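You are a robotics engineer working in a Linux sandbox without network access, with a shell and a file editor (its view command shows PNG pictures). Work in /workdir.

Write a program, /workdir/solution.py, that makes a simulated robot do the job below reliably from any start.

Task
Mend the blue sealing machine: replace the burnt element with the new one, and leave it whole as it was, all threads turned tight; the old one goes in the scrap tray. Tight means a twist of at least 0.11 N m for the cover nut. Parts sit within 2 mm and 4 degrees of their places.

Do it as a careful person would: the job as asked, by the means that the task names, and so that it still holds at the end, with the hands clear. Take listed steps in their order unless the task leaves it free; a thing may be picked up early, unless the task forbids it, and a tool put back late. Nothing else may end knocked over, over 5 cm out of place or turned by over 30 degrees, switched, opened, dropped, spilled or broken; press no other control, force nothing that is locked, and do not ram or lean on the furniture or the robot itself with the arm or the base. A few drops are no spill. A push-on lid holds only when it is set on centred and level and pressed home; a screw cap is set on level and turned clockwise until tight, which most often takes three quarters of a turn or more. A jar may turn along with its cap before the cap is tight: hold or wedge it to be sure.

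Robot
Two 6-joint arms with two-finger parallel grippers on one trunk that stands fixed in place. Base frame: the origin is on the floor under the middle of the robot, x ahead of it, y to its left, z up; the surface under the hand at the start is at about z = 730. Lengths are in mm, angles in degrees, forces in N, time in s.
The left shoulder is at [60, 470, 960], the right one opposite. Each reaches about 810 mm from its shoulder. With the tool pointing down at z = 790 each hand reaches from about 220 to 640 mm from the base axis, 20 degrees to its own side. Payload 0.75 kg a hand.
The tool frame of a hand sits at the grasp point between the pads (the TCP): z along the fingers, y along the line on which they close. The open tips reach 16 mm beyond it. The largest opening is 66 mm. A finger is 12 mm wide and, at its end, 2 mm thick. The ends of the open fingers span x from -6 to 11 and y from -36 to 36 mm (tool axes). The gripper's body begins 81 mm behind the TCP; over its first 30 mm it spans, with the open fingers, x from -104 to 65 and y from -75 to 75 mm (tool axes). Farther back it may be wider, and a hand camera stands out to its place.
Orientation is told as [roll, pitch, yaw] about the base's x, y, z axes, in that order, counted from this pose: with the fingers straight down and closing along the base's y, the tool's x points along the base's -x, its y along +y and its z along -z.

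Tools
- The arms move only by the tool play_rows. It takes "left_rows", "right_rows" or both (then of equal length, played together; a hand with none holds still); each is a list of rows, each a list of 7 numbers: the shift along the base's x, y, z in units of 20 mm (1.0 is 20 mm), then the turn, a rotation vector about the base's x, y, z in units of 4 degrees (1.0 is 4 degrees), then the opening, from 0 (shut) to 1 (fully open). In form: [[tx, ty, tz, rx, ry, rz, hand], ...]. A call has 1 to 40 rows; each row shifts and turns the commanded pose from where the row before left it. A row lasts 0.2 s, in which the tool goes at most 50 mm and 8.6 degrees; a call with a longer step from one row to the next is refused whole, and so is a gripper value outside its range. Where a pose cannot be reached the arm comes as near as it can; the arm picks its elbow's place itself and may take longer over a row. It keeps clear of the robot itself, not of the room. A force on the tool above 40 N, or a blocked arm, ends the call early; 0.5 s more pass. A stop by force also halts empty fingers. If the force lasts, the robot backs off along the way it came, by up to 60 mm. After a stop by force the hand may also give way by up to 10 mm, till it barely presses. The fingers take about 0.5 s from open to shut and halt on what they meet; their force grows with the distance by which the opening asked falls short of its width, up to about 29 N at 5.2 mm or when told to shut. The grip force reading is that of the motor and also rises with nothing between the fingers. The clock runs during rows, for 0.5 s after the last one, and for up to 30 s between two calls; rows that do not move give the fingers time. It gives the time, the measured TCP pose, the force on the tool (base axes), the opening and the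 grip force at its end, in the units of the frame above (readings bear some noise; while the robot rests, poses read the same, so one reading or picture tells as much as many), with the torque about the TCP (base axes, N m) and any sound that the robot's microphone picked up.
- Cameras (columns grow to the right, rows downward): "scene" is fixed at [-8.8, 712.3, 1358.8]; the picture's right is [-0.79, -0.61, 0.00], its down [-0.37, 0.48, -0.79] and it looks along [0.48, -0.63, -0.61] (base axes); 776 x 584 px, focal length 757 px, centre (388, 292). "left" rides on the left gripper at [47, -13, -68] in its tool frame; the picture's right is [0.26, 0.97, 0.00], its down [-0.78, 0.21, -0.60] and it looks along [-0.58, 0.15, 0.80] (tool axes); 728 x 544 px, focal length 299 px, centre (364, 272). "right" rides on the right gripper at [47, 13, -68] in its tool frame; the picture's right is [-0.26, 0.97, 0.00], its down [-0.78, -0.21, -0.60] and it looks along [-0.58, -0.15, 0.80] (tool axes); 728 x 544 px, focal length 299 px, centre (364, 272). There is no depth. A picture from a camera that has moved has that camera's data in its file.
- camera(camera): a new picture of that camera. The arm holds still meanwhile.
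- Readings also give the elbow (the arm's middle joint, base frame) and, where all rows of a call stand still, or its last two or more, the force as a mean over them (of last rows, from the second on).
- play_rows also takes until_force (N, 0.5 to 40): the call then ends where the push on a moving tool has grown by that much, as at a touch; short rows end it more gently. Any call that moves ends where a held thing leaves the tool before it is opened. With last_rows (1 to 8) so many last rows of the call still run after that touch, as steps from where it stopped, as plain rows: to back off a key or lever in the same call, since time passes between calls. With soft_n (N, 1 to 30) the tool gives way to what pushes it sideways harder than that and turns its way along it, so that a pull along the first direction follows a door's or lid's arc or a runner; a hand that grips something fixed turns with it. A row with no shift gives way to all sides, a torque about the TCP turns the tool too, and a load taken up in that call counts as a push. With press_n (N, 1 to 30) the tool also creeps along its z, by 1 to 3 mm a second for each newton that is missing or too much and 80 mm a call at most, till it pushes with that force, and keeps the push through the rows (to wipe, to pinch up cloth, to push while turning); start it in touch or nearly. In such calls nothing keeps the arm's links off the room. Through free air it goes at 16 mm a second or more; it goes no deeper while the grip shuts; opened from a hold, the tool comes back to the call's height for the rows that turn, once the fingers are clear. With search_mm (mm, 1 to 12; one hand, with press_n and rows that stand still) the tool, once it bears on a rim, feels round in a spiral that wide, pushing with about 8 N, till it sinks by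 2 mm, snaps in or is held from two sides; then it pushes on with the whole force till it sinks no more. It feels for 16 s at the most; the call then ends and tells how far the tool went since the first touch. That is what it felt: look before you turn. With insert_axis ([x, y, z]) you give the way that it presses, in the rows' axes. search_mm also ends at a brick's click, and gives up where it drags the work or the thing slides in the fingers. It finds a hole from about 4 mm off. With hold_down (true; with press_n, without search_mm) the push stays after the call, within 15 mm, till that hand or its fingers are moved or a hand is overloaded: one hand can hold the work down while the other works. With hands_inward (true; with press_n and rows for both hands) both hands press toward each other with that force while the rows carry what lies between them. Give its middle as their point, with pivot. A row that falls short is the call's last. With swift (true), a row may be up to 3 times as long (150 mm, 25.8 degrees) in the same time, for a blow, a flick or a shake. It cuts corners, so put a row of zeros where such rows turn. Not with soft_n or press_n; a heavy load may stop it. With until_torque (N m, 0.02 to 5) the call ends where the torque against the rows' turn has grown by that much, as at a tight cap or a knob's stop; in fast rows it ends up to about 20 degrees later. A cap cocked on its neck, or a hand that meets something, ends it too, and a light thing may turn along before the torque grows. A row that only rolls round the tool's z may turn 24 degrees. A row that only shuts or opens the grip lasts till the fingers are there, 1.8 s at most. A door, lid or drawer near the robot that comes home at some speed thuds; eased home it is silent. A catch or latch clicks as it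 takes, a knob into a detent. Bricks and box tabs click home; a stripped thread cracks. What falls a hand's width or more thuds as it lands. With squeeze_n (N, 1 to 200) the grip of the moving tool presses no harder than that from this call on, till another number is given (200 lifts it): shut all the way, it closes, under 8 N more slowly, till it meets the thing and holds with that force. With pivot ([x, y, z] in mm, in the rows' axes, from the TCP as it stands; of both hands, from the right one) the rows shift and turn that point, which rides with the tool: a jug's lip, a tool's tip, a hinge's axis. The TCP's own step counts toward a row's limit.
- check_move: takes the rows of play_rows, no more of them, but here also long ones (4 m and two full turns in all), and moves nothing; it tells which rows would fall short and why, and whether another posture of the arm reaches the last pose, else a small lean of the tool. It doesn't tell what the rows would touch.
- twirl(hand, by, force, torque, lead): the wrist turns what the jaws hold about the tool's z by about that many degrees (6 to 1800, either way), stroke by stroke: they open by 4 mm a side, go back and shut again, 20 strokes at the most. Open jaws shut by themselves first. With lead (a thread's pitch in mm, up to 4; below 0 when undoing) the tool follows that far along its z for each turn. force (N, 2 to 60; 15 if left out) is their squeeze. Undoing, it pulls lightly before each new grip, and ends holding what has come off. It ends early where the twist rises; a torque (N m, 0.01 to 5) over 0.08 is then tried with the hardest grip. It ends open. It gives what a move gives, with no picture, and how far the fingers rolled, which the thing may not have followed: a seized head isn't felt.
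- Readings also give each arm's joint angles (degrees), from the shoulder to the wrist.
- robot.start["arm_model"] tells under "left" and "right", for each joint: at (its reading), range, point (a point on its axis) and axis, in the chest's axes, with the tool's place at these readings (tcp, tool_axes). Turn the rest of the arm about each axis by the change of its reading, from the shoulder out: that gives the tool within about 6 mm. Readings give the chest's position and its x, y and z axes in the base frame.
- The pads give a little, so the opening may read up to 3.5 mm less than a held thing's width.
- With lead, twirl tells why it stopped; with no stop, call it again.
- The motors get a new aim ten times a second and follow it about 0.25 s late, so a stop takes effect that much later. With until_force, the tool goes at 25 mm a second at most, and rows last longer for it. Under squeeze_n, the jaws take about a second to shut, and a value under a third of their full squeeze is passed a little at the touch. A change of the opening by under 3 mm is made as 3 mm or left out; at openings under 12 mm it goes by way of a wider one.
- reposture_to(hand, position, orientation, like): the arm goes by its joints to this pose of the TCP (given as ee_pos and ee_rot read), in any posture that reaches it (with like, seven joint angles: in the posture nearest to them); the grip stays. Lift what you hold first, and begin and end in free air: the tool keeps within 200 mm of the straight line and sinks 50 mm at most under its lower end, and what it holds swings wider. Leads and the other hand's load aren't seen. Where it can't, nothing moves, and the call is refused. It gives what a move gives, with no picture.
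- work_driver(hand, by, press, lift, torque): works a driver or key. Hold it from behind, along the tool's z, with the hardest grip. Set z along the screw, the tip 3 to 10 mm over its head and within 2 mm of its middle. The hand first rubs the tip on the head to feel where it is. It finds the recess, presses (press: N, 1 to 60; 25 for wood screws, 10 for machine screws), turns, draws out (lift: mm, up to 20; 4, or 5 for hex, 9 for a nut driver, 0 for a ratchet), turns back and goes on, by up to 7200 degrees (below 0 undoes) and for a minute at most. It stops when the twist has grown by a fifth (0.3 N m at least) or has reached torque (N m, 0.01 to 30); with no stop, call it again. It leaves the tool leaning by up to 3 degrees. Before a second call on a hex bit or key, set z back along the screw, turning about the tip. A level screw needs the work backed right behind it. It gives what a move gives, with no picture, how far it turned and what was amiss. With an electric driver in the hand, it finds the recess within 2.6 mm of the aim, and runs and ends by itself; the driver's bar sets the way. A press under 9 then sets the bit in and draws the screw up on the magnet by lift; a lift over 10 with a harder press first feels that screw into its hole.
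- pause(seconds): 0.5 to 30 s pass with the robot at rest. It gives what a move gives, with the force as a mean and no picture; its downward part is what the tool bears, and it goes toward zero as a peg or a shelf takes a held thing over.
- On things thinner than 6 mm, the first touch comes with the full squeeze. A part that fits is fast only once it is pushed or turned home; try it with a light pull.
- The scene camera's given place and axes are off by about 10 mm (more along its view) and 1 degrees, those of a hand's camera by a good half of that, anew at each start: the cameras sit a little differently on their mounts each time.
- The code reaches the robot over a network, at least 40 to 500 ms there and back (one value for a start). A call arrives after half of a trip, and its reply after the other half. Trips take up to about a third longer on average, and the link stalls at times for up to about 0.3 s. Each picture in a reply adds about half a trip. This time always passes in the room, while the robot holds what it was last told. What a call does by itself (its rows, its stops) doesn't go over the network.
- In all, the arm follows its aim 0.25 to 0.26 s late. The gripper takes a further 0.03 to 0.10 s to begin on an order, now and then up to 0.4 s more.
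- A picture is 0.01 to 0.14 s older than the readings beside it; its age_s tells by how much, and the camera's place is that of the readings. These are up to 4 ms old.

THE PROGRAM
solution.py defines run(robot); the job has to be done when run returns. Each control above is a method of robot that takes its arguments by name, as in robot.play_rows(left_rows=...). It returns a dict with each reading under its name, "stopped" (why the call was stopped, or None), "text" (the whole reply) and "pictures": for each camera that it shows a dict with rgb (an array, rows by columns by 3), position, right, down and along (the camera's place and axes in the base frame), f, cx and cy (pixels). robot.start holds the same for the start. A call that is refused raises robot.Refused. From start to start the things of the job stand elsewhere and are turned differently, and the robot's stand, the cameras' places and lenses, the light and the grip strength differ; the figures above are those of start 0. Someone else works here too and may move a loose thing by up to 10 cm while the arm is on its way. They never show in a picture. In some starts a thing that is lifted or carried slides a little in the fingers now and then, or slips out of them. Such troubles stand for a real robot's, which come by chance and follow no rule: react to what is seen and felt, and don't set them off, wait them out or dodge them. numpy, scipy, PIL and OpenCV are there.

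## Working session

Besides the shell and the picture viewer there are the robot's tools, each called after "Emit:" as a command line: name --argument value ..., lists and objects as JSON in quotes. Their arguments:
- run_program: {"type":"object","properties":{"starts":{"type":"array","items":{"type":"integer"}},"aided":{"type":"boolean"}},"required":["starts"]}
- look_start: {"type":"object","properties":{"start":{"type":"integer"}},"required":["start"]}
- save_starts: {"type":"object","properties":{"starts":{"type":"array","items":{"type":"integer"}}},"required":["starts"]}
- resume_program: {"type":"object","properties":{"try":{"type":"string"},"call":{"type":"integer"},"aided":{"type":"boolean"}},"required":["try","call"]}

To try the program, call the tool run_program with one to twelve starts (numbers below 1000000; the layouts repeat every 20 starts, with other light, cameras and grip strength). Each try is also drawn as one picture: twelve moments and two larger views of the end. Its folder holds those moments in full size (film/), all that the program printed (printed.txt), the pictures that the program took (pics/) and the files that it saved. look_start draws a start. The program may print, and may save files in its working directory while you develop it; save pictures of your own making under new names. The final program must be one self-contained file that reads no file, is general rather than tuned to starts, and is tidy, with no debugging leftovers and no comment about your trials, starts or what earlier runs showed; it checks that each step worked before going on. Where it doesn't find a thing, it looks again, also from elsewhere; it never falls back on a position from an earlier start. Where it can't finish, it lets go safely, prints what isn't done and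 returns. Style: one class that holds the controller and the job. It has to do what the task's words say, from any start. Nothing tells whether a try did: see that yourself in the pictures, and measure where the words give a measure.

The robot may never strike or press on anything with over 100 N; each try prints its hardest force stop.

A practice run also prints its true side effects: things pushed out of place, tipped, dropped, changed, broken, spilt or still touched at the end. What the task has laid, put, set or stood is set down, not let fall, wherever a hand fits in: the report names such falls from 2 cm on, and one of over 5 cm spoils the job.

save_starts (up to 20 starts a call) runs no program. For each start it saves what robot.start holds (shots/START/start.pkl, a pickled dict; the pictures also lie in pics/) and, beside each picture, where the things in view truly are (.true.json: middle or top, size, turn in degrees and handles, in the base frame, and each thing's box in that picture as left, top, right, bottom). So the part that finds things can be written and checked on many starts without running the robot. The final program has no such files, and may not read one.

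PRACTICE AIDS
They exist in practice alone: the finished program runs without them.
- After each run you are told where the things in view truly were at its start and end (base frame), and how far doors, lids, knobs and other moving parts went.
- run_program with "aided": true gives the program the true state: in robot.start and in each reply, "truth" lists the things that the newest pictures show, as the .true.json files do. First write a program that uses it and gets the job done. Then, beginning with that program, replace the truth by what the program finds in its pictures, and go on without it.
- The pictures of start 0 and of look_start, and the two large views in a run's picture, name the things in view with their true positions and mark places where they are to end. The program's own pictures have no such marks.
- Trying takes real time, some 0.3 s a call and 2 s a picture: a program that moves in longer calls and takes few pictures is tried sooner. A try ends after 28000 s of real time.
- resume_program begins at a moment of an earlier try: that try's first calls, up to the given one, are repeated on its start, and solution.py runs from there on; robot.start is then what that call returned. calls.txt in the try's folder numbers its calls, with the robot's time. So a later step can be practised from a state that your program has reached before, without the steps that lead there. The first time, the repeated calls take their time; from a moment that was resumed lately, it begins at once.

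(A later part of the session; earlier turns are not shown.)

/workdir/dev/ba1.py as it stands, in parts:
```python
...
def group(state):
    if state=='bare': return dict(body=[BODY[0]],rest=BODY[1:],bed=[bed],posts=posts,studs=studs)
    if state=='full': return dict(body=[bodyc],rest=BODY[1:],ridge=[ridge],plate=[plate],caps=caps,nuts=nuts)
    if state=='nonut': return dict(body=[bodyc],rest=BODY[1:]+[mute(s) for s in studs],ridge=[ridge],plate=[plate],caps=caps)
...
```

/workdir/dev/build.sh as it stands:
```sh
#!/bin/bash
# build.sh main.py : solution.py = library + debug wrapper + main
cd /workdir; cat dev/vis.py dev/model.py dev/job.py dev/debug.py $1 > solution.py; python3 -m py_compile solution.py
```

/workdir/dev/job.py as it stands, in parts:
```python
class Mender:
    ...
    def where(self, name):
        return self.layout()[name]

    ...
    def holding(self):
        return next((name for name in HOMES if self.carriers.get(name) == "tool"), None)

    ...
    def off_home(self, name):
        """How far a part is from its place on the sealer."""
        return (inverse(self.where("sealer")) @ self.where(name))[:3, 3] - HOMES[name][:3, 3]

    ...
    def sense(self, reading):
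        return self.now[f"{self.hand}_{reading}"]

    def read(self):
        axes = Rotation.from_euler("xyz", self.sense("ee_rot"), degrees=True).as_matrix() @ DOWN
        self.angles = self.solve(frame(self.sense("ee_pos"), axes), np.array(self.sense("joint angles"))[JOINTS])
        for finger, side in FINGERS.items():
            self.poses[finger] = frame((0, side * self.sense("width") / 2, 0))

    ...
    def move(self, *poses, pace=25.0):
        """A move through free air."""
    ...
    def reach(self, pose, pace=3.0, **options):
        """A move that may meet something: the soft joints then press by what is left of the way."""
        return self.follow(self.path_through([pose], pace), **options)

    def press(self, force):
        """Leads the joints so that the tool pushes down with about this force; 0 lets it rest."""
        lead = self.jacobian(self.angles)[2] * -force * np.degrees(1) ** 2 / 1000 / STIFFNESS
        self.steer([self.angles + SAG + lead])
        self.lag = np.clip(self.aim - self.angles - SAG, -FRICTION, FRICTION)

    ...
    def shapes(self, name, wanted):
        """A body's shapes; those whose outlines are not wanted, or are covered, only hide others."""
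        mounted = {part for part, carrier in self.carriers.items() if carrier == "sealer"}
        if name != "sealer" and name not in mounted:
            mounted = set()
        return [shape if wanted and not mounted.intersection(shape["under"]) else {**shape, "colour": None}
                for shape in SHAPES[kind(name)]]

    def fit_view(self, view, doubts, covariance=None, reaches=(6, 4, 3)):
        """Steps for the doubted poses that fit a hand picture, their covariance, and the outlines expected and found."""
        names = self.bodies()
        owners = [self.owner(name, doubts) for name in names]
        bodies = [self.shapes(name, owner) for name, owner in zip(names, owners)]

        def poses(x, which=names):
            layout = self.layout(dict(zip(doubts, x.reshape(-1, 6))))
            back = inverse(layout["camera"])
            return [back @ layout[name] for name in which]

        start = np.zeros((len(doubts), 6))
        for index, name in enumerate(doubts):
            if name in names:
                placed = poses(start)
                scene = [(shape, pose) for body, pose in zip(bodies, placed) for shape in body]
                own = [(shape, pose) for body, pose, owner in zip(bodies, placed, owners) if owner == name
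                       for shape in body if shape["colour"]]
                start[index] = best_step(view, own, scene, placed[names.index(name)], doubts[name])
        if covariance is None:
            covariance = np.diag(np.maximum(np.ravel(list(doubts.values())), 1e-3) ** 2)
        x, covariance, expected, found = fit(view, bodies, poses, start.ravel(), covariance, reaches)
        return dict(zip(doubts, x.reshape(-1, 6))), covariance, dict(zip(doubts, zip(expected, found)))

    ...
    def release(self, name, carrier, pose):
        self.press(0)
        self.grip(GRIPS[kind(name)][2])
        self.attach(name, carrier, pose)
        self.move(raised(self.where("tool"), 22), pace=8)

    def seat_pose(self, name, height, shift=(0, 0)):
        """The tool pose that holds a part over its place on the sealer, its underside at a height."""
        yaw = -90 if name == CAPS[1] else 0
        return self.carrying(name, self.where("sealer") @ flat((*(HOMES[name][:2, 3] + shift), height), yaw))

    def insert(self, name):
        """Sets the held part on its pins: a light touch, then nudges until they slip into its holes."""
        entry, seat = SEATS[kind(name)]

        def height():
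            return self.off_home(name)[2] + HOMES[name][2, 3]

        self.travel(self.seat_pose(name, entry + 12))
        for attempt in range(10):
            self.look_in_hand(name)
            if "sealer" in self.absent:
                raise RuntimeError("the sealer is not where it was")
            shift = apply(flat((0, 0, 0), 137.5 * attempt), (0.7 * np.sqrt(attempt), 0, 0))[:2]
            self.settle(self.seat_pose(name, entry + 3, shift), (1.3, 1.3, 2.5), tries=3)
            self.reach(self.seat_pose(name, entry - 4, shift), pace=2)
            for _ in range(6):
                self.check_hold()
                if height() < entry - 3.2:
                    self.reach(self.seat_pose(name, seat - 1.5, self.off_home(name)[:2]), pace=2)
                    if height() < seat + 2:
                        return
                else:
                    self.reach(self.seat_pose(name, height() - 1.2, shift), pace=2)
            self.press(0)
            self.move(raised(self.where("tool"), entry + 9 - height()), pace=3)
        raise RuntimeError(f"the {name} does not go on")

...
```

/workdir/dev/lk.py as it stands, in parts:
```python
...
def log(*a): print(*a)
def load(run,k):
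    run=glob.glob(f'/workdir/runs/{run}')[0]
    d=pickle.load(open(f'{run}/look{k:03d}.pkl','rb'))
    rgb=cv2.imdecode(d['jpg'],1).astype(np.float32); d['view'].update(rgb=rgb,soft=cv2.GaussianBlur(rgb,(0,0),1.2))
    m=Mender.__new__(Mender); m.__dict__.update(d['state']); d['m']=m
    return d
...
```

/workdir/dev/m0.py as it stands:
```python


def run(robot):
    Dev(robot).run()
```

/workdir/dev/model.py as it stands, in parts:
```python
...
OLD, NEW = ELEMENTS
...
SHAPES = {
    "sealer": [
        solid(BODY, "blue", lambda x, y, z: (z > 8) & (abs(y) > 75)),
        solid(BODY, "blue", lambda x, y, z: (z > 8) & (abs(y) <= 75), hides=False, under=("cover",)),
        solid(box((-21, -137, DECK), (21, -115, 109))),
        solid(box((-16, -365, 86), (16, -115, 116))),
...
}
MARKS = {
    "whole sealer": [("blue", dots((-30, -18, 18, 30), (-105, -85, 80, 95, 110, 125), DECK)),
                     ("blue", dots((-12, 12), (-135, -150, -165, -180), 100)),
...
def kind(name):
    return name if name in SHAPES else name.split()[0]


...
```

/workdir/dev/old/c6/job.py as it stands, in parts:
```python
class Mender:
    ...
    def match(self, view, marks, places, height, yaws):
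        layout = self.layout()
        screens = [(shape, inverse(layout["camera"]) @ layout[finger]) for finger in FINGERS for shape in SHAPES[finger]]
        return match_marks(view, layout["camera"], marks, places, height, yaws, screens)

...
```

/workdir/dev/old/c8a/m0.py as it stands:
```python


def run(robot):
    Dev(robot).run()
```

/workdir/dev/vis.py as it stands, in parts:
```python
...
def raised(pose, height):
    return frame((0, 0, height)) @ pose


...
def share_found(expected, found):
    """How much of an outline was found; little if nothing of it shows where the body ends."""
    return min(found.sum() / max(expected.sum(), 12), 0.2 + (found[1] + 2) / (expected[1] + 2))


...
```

View /tmp/a.png

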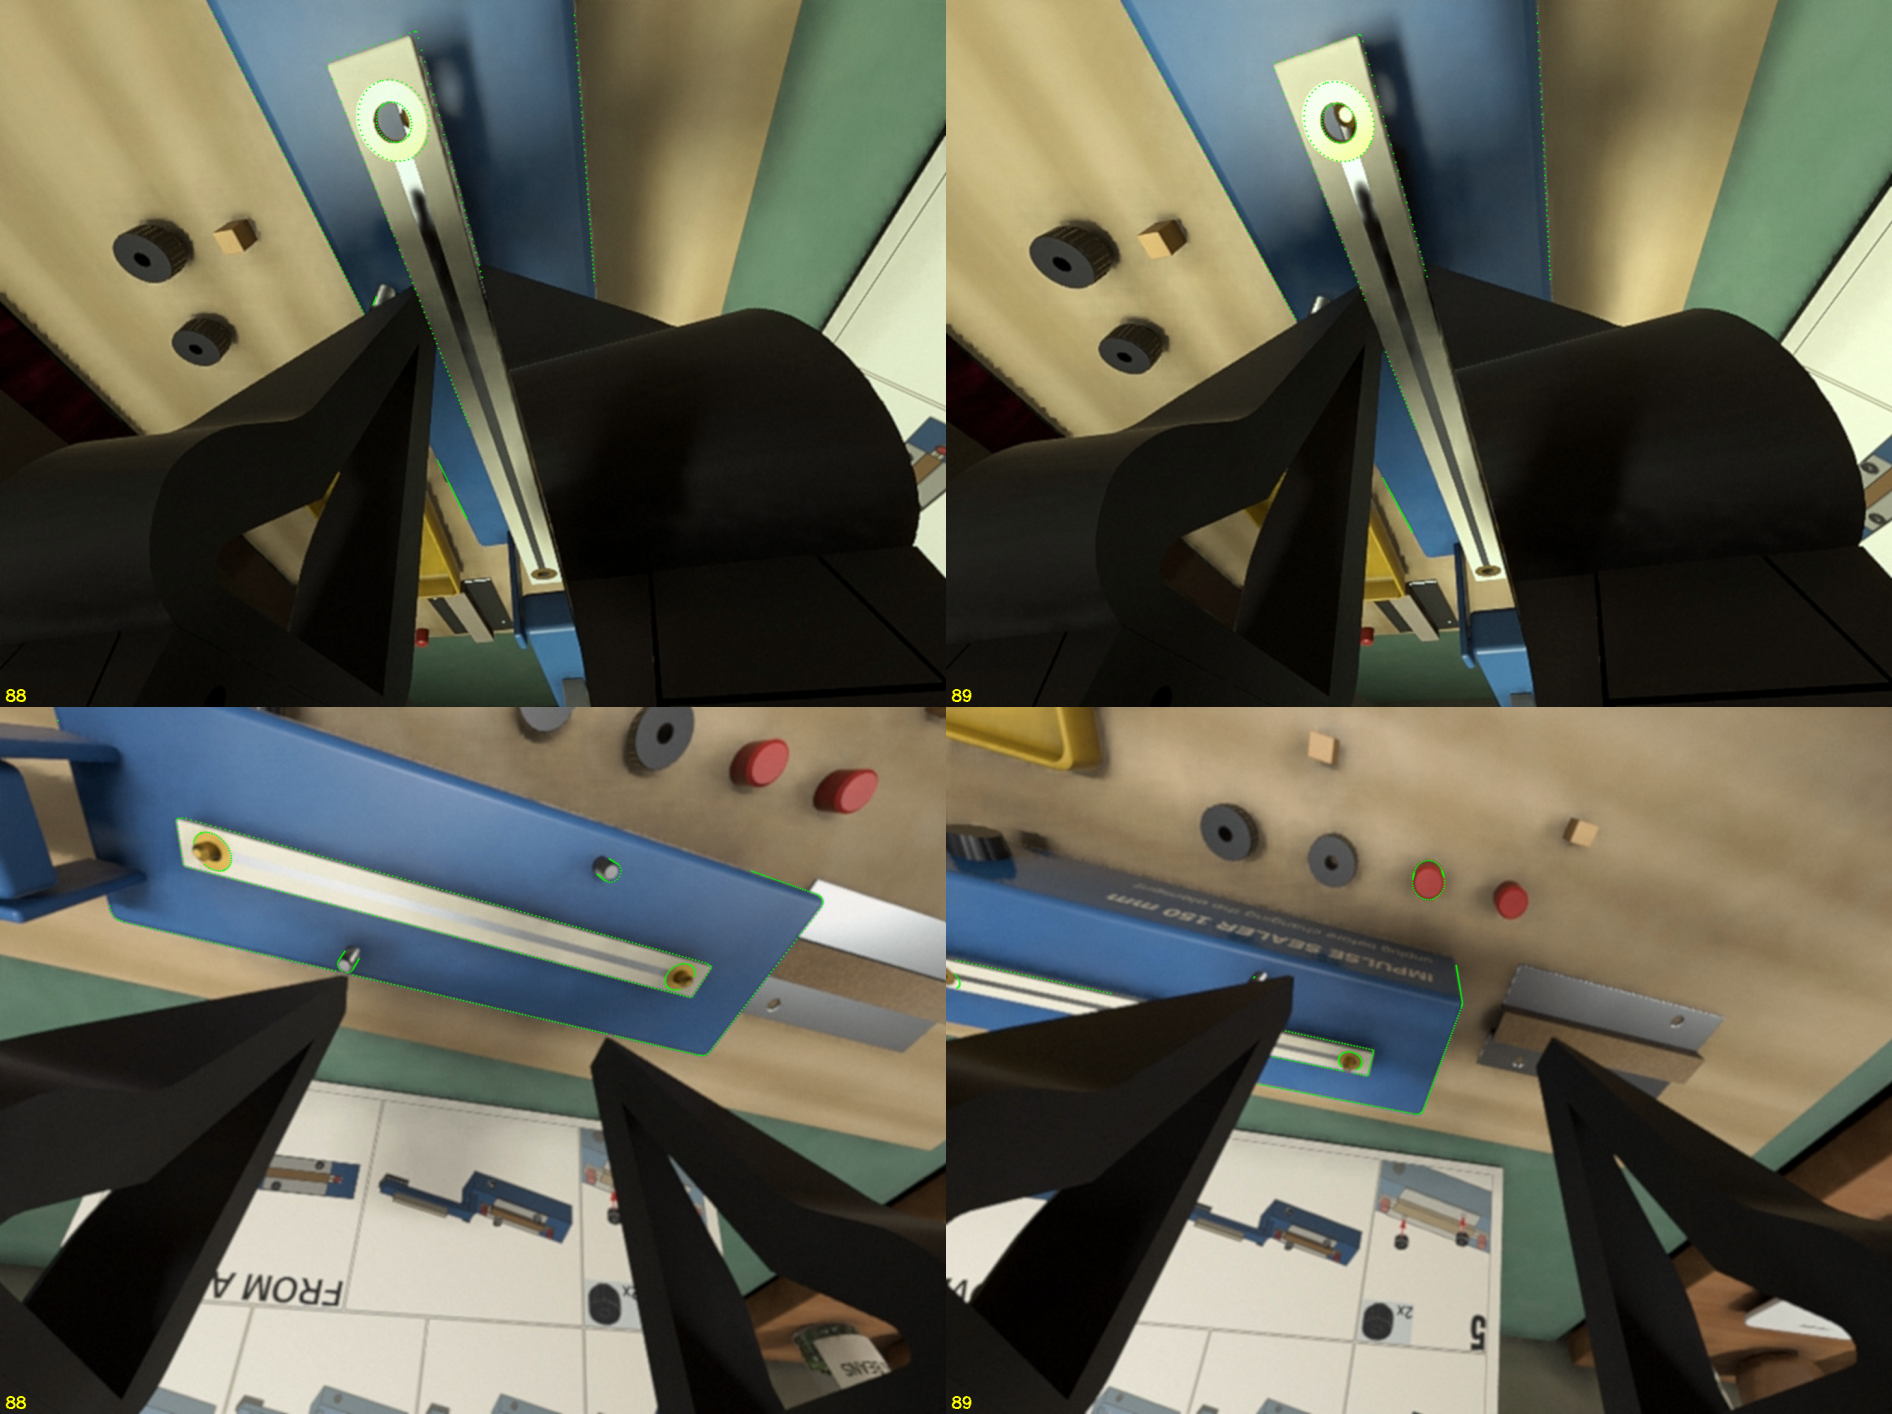

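```bash
cd /workdir; cat > /tmp/t11.py <<'EOF'
exec(open('/workdir/dev/lk.py').read().split("if __name__")[0])
import re
cases=[]
for f in sorted(glob.glob('/workdir/runs/041_*/log.txt')+glob.glob('/workdir/runs/035_*/log.txt')):
    run=f.split('/')[-2]
    for l in open(f):
        m=re.match(r'look (\d+) .*new element:[^[]*\[([^]]*)\]',l)
        if m and len(m.group(2).split())==6: cases.append((run,int(m.group(1)))); break
base=[dict(s) for s in SHAPES['new']]
def variant(strip,eye):
    S=[dict(s) for s in base]
    S[0]['colour']=strip; S[1]['colour']=S[2]['colour']=eye
    SHAPES['new']=S
for run,k in cases:
    out=[]
    for v in (('grey','yellow'),('any','any'),('not blue','any')):
        variant(*v)
        d=load(run,k); m=d['m']
        steps,_,o=m.fit_view(d['view'],d['doubts'])
        out.append(f"{share_found(*o[NEW]):.2f} {np.array2string(steps[NEW],precision=1,floatmode='fixed',sign=' ')}")
    print(run[:3],run[9:],m.hand[0],k,' | '.join(out))
EOF
python3 /tmp/t11.py
```

```text
035 40 l 87 0.85 [ 0.4 -0.0  0.8  0.4 -0.0  0.2] | 0.87 [ 0.4 -0.0  0.8  0.4 -0.0  0.3] | 0.84 [ 0.4 -0.0  0.8  0.4 -0.0  0.2]
035 41 l 88 0.85 [ 0.5  0.4  1.0  0.5 -0.0  0.2] | 0.87 [ 0.5  0.4  1.0  0.5 -0.0  0.2] | 0.85 [ 0.5  0.4  1.0  0.5 -0.0  0.2]
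035 42 l 88 0.80 [ 0.9  0.3  1.3  0.3 -0.0  0.3] | 0.86 [ 1.0  0.2  1.3  0.2 -0.0  0.3] | 0.80 [ 0.9  0.2  1.3  0.3 -0.0  0.3]
035 43 l 88 0.84 [ 0.4 -1.0  1.0  0.7 -0.1  0.0] | 0.84 [ 0.4 -1.0  0.9  0.6 -0.1 -0.0] | 0.83 [ 0.4 -1.0  0.9  0.7 -0.1 -0.0]
035 44 l 87 0.81 [ 0.7 -0.6  0.8  0.2  0.1  0.8] | 0.86 [ 0.7 -0.6  0.8  0.2  0.1  0.8] | 0.72 [ 0.7 -0.6  0.9  0.2  0.1  0.8]
035 45 l 88 0.90 [-0.2  0.2  0.7  0.6  0.0 -0.3] | 0.92 [-0.2  0.2  0.7  0.6  0.0 -0.3] | 0.85 [-0.2  0.2  0.8  0.5  0.0 -0.3]
035 46 l 88 0.86 [-0.1 -0.3  0.6  0.9  0.0 -0.4] | 0.87 [-0.1 -0.3  0.5  0.9  0.0 -0.4] | 0.86 [-0.1 -0.3  0.6  0.9  0.0 -0.4]
035 47 r 88 0.78 [ 0.2 -0.0  0.7  1.6 -0.1  0.1] | 0.82 [ 0.2 -0.0  0.6  1.7 -0.0  0.1] | 0.78 [ 0.2 -0.0  0.7  1.6 -0.1  0.1]
035 48 r 87 0.79 [-0.0 -0.1  0.6  0.5  0.0  0.2] | 0.84 [ 0.0 -0.1  0.7  0.3  0.0  0.2] | 0.83 [-0.0 -0.1  0.7  0.6  0.1  0.2]
035 49 l 87 0.91 [-0.2 -0.4  0.3  1.0 -0.1 -0.2] | 0.92 [-0.2 -0.4  0.3  1.0 -0.0 -0.2] | 0.90 [-0.2 -0.4  0.3  0.9 -0.0 -0.3]
035 58 r 87 0.88 [ 0.1 -0.7  0.8  2.0  0.1  0.1] | 0.90 [ 0.1 -0.8  0.8  1.9  0.1  0.1] | 0.83 [ 0.1 -0.8  0.9  2.0  0.1  0.1]
041 51 l 87 0.91 [-0.0  0.1  0.4  1.9 -0.0 -0.2] | 0.92 [ 0.0  0.1  0.3  1.8 -0.0 -0.3] | 0.90 [-0.0  0.1  0.4  1.8 -0.0 -0.3]
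041 52 l 88 0.87 [ 0.6  0.0  1.7  0.9 -0.0  0.1] | 0.89 [ 0.7 -0.0  1.5  0.8 -0.0  0.1] | 0.86 [ 0.6  0.0  1.7  0.9 -0.0  0.1]
041 53 l 88 0.76 [ 0.3 -0.2  0.9  0.9 -0.0 -0.1] | 0.79 [ 0.3 -0.2  0.9  0.9 -0.0 -0.1] | 0.76 [ 0.3 -0.2  0.9  0.9 -0.0 -0.1]
041 54 l 87 0.84 [ 0.1 -0.7  0.5  2.0 -0.0 -0.3] | 0.84 [ 0.1 -0.7  0.4  2.0 -0.0 -0.3] | 0.83 [ 0.1 -0.7  0.5  2.0 -0.0 -0.3]
041 55 l 95 0.86 [ 0.8  0.5  1.3  0.9 -0.0  0.5] | 0.89 [ 0.8  0.5  1.2  0.9 -0.0  0.5] | 0.86 [ 0.7  0.5  1.6  0.6 -0.0  0.4]
041 56 l 90 0.72 [ 0.2 -0.2  1.0  0.9 -0.0  0.1] | 0.73 [ 0.2 -0.2  0.9  0.9 -0.0  0.0] | 0.73 [ 0.2 -0.2  1.0  0.9 -0.0  0.0]
041 57 l 90 0.79 [ 0.1  0.0  0.6  0.5 -0.0  0.1] | 0.79 [ 0.2  0.0  0.5  0.5 -0.0  0.1] | 0.79 [ 0.1  0.0  0.6  0.5 -0.0  0.1]
041 59 r 87 0.78 [-0.1  0.4  1.4  0.7 -0.0  0.1] | 0.81 [-0.2  0.3  1.1  0.7 -0.0  0.1] | 0.74 [-0.1  0.4  1.4  0.8 -0.0  0.0]
041 68 r 107 0.85 [-0.2  0.1  1.0  0.4 -0.0 -0.2] | 0.88 [-0.2  0.2  0.9  0.3 -0.0 -0.2] | 0.79 [-0.2  0.2  1.0  0.3 -0.0 -0.2]
041 70 r 88 0.47 [ 0.1 -0.1  2.1  1.9 -0.1 -0.4] | 0.66 [-0.1 -0.4  1.5  0.9 -0.1 -0.1] | 0.57 [-0.0 -0.2  1.5  1.3 -0.1 -0.2]
```

```bash
cd /workdir; cat > /tmp/t12.py <<'EOF'
exec(open('/workdir/dev/lk.py').read().split("if __name__")[0])
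import re
cases=[]
for f in sorted(glob.glob('/workdir/runs/041_*/log.txt')+glob.glob('/workdir/runs/035_*/log.txt')):
    run=f.split('/')[-2]
    for l in open(f):
        m=re.match(r'look (\d+) .*cover:([0-9.]+)/[^[]*\[([^]]*)\]$',l.strip())
        if m and len(m.group(3).split())==6 and ('041' in run or float(m.group(2))<.6): cases.append((run,int(m.group(1))))
base=[dict(s) for s in SHAPES['cover']]
def variant(any_):
    SHAPES['cover']=[{**s,'colour':'any'} if any_ else s for s in base]
for run,k in cases:
    out=[]
    for v in (0,1):
        variant(v)
        d=load(run,k); m=d['m']
        if m.carriers['cover']!='tool': break
        steps,_,o=m.fit_view(d['view'],d['doubts'])
        out.append(f"{share_found(*o['cover']):.2f} {np.array2string(steps['cover'],precision=1,floatmode='fixed',sign=' ')}")
    if out: print(run[:3],run[9:],m.hand[0],k,' | '.join(out))
EOF
python3 /tmp/t12.py
```

```text
041 51 l 58 0.86 [ 0.1  0.6  0.1  0.1 -0.7 -0.3] | 0.83 [ 0.1  0.6  0.1  0.1 -0.6 -0.3]
041 51 l 106 0.76 [-0.1  0.0 -0.1  0.2 -0.3 -0.1] | 0.76 [-0.1  0.0 -0.1  0.2 -0.3 -0.0]
041 52 l 59 0.86 [ 0.1  0.2  1.0 -0.2 -1.1  0.2] | 0.91 [ 0.1  0.2  1.0 -0.3 -1.1  0.2]
041 52 l 107 0.87 [-0.0  0.5 -0.0  0.3 -0.0  0.7] | 0.79 [-0.0  0.0 -0.1  0.4 -0.0  0.7]
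041 53 l 59 0.68 [-0.0  0.8  0.0 -0.1 -0.9 -0.1] | 0.77 [ 0.0  0.1 -0.1  0.1 -0.9 -0.1]
041 53 l 107 0.74 [-0.2  0.2  0.2  0.1 -0.1 -0.1] | 0.76 [-0.2  0.2  0.2  0.1 -0.1 -0.1]
041 54 l 58 0.90 [ 0.1  0.2  0.3 -0.1 -0.9 -0.1] | 0.87 [ 0.1  0.2  0.3 -0.1 -0.9 -0.1]
041 54 l 106 0.88 [-0.1  0.4  0.2  0.2 -0.1 -0.1] | 0.89 [-0.1  0.4  0.2  0.2 -0.1 -0.0]
041 55 l 66 0.86 [-0.0 -1.5  0.4  0.0 -0.3 -0.5] | 0.89 [-0.0 -1.5  0.5 -0.0 -0.3 -0.5]
041 55 l 114 0.75 [ 0.1 -0.2  0.2  0.1 -0.3  0.1] | 0.82 [ 0.1 -0.2  0.2  0.2 -0.3  0.2]
041 56 l 60 0.84 [-0.2 -0.1 -0.1 -0.4 -0.7  0.0] | 0.88 [-0.1  0.1 -0.3 -0.0 -0.7  0.2]
041 56 l 110 0.87 [-0.3  0.5  0.1  0.4 -0.1  0.1] | 0.89 [-0.3  0.5  0.1  0.4 -0.1  0.1]
041 57 l 61 0.85 [-0.2  0.1  0.4  0.0 -0.7 -0.2] | 0.90 [-0.2  0.2  0.3  0.2 -0.6 -0.2]
041 57 l 109 0.78 [-0.2  0.7 -0.4  0.2 -0.0  0.4] | 0.85 [-0.2  0.7 -0.5  0.2  0.0  0.4]
041 59 r 58 0.80 [-0.1 -0.0  0.0 -0.2  1.0  0.0] | 0.82 [-0.1 -0.1  0.0 -0.2  0.9 -0.0]
041 59 r 106 0.77 [ 0.1 -0.4 -0.5  0.2  0.1  0.2] | 0.91 [ 0.0 -0.4 -0.5  0.2 -0.0  0.2]
041 68 r 58 0.74 [ 0.1  0.5  1.0  0.1  0.3  0.0] | 0.87 [ 0.1  0.4  1.0  0.1  0.4 -0.0]
041 68 r 126 0.86 [ 0.0 -0.1 -0.1  0.2 -0.1  0.0] | 0.90 [ 0.0 -0.1 -0.1  0.2  0.0  0.1]
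041 70 r 58 0.73 [ 0.1  2.2  0.9 -0.2  0.8  0.3] | 0.81 [ 0.1  2.1  0.8 -0.1  0.8  0.2]
041 70 r 108 0.75 [ 0.1  0.7  0.2 -0.1  0.2  0.0] | 0.90 [ 0.1  0.6  0.3 -0.1  0.1  0.0]
```

```bash
cd /workdir; cat > /tmp/t13.py <<'EOF'
import glob,re
for f in sorted(glob.glob('/workdir/runs/041_*/log.txt')):
    L=open(f).read().split('\n'); seq=[]; out=[]; on=False
    for l in L:
        m=re.match(r'look (\d+) .* (new element|cover|nut \d|cap \d):[0-9.]+/\d+\[([^]]*)\]$',l.strip())
        if l.startswith('look'):
            if on and seq and len(seq)>1: out.append((nm,seq))
            seq=[]; on=False
            if m and 'scrapped' in globals() and scrapped:
                n=len(m.group(3).split()); nm=m.group(2)
                on = (n==6) or (nm[:3] in('nut','cap') and n==3)
        if 'checkpoint scrap' in l: scrapped=True
        if 'checkpoint calib' in l: scrapped=False
        m=re.search(r'p=\[([^]]*)\].*F=\[([^]]*)\].* w=([0-9.]+) g=([0-9.]+)',l)
        if m and on and float(m.group(4))>15: seq.append((float(m.group(1).split()[2]),float(m.group(2).split(',')[2])))
    print(f.split('/')[-2])
    for nm,s in out:
        if s[0][0]>70 and nm[:3]!='cap': print('   ',nm,' '.join(f'{z:.1f}/{F:.0f}' for z,F in s))
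EOF
python3 /tmp/t13.py | cut -c1-200 | head -90
```

```text
041_start51
    new element 86.7/3 87.3/-5 89.4/-3 81.5/3 74.0/9 74.2/0
    cover 92.2/1 92.5/-4 90.6/10 87.1/2 77.0/9 77.1/-1
    nut 1 93.8/3 87.2/3 87.1/6 87.2/1
    nut 2 93.6/3 93.4/-3 88.8/3 86.1/5 86.2/0
041_start52
    new element 84.4/5 84.7/-4 88.4/-4 82.8/2 81.6/3 73.0/5 73.1/-2
    cover 91.1/1 91.8/-5 92.4/-5 89.2/2 88.2/2 87.2/3 77.9/5 77.7/-3
    nut 1 92.6/4 86.2/3 85.3/9 85.3/0
    nut 2 94.6/3 87.5/3 87.4/8 87.5/1
041_start53
    new element 83.4/2 84.3/-5 87.2/-5 81.7/2 80.0/2 72.6/8 72.6/-0
    cover 93.0/1 93.3/0 86.3/2 77.8/11 77.7/-1
    nut 1 93.2/2 86.6/7 86.7/12 86.7/0
    nut 2 94.6/2 94.2/-1 87.9/3 87.8/7 87.8/-0
041_start54
    new element 87.1/4 88.3/-5 89.9/-4 81.8/3 74.0/6 74.0/0
    cover 92.9/3 94.6/-0 91.9/12 87.3/-2 78.8/9 78.8/0
    nut 1 93.1/3 86.2/5 86.2/13 86.2/4
    nut 2 92.3/4 92.9/-1 95.1/-2 87.0/6 86.9/8 86.9/-4
041_start55
    new element 88.0/2 80.7/4 74.1/9 74.2/-2
    cover 95.0/1 96.7/0 93.7/12 93.7/4 93.7/8 89.1/2 79.3/16 79.3/-0
    nut 1 93.8/2 86.5/3 86.4/8 86.4/3
    nut 2 90.4/3 90.6/-3 92.3/-5 88.2/2 86.3/4 85.5/7 85.8/-0
041_start56
    new element 86.7/2 87.4/-5 83.7/5 81.8/3 73.2/6 73.3/-0
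    cover 93.7/1 95.1/-4 87.8/2 78.2/6 78.2/-0
    nut 1 95.7/3 87.6/4 87.5/9 87.6/1
    nut 2 91.7/3 91.6/-3 92.0/-4 90.1/3 88.2/0 86.5/7 86.5/0
041_start57
    new element 86.9/1 88.2/-4 82.6/3 74.5/8 74.4/0
    cover 92.7/2 92.9/-6 95.4/-5 92.1/8 87.8/3 78.1/10 78.1/-2
    nut 1 94.1/2 96.1/-5 89.3/2 87.4/10 87.4/1
    nut 2 93.4/3 93.7/-3 92.8/9 89.0/9 88.1/15 88.1/1
041_start59
    new element 90.8/3 90.1/-2 82.5/3 75.1/8 75.2/2
    cover 91.7/-2 86.6/7 76.5/10 76.5/0
    nut 1 95.2/3 87.5/2 87.5/3 87.5/2
    nut 2 94.4/2 87.3/4 87.3/2 87.3/1
041_start67
041_start68
    new element 90.5/2 83.0/3 76.1/7 76.2/-1
    cover 91.3/1 90.7/-4 92.6/-2 88.0/2 77.7/5 77.7/1
    nut 1 92.3/3 93.0/-5 95.4/-5 89.2/3 86.6/6 86.7/-1
    nut 2 95.5/4 93.0/2 86.6/6 86.6/8 86.6/2
041_start70
    new element 85.0/3 78.6/3 73.4/10 73.3/14 73.3/18 73.2/21 73.2/24 73.2/29 73.4/2 89.2/-6
    new element 88.7/-3 87.1/2 81.6/3 79.2/1 73.4/10 73.9/-1
    cover 93.0/-2 93.5/-6 91.4/4 88.6/2 78.5/6 78.4/-2
    nut 1 93.1/3 87.0/5 86.9/11 87.0/2
    nut 2 92.2/0 95.0/-5 92.1/11 92.1/10 92.0/7 89.0/4 86.7/8 86.6/-1
041_start78
```

```bash
cd /workdir; python3 - <<'EOF'
p='dev/job.py'; s=open(p).read()
old=s[s.index('        return [shape if wanted and not mounted.intersection(shape["under"])'):s.index('    def fit_view(')]
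new='''        shapes = GLARING if name == NEW and self.holding() == NEW else SHAPES[kind(name)]
        return [shape if wanted and not mounted.intersection(shape["under"]) else {**shape, "colour": None}
                for shape in shapes]

'''
s=s.replace(old,new)
old=s[s.index('                if height() < entry - 3.2:'):s.index('            self.press(0)\n            self.move(raised(self.where("tool"), entry + 9')]
new='''                entered = height() < entry - 3.2
                self.reach(self.seat_pose(name, seat - 1.5, self.off_home(name)[:2]) if entered else
                           self.seat_pose(name, height() - 1.2, shift), pace=2)
                push = self.sense("contact_force")[2]
                if entered and height() < seat + (4 if push > 13 else 2):
                    return
                if push > 17:
                    break
'''
s=s.replace(old,new)
open(p,'w').write(s)
p='dev/model.py'; s=open(p).read()
s=s.replace('''MARKS = {
''','''# Close to the camera, the new element shines so that its colours wash out.
GLARING = [{**shape, "colour": "any"} for shape in SHAPES["new"][:3]] + SHAPES["new"][3:]
MARKS = {
''')
open(p,'w').write(s)
EOF
sed -n '/def insert/,/does not go on/p' dev/job.py; bash dev/build.sh dev/m0.py; mkdir -p dev/old/c9a; cp dev/{vis,model,job,debug}.py dev/old/c9a/
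```

```text
    def insert(self, name):
        """Sets the held part on its pins: a light touch, then nudges until they slip into its holes."""
        entry, seat = SEATS[kind(name)]

        def height():
            return self.off_home(name)[2] + HOMES[name][2, 3]

        self.travel(self.seat_pose(name, entry + 12))
        for attempt in range(10):
            self.look_in_hand(name)
            if "sealer" in self.absent:
                raise RuntimeError("the sealer is not where it was")
            shift = apply(flat((0, 0, 0), 137.5 * attempt), (0.7 * np.sqrt(attempt), 0, 0))[:2]
            self.settle(self.seat_pose(name, entry + 3, shift), (1.3, 1.3, 2.5), tries=3)
            self.reach(self.seat_pose(name, entry - 4, shift), pace=2)
            for _ in range(6):
                self.check_hold()
                entered = height() < entry - 3.2
                self.reach(self.seat_pose(name, seat - 1.5, self.off_home(name)[:2]) if entered else
                           self.seat_pose(name, height() - 1.2, shift), pace=2)
                push = self.sense("contact_force")[2]
                if entered and height() < seat + (4 if push > 13 else 2):
                    return
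                if push > 17:
                    break
            self.press(0)
            self.move(raised(self.where("tool"), entry + 9 - height()), pace=3)
        raise RuntimeError(f"the {name} does not go on")
```

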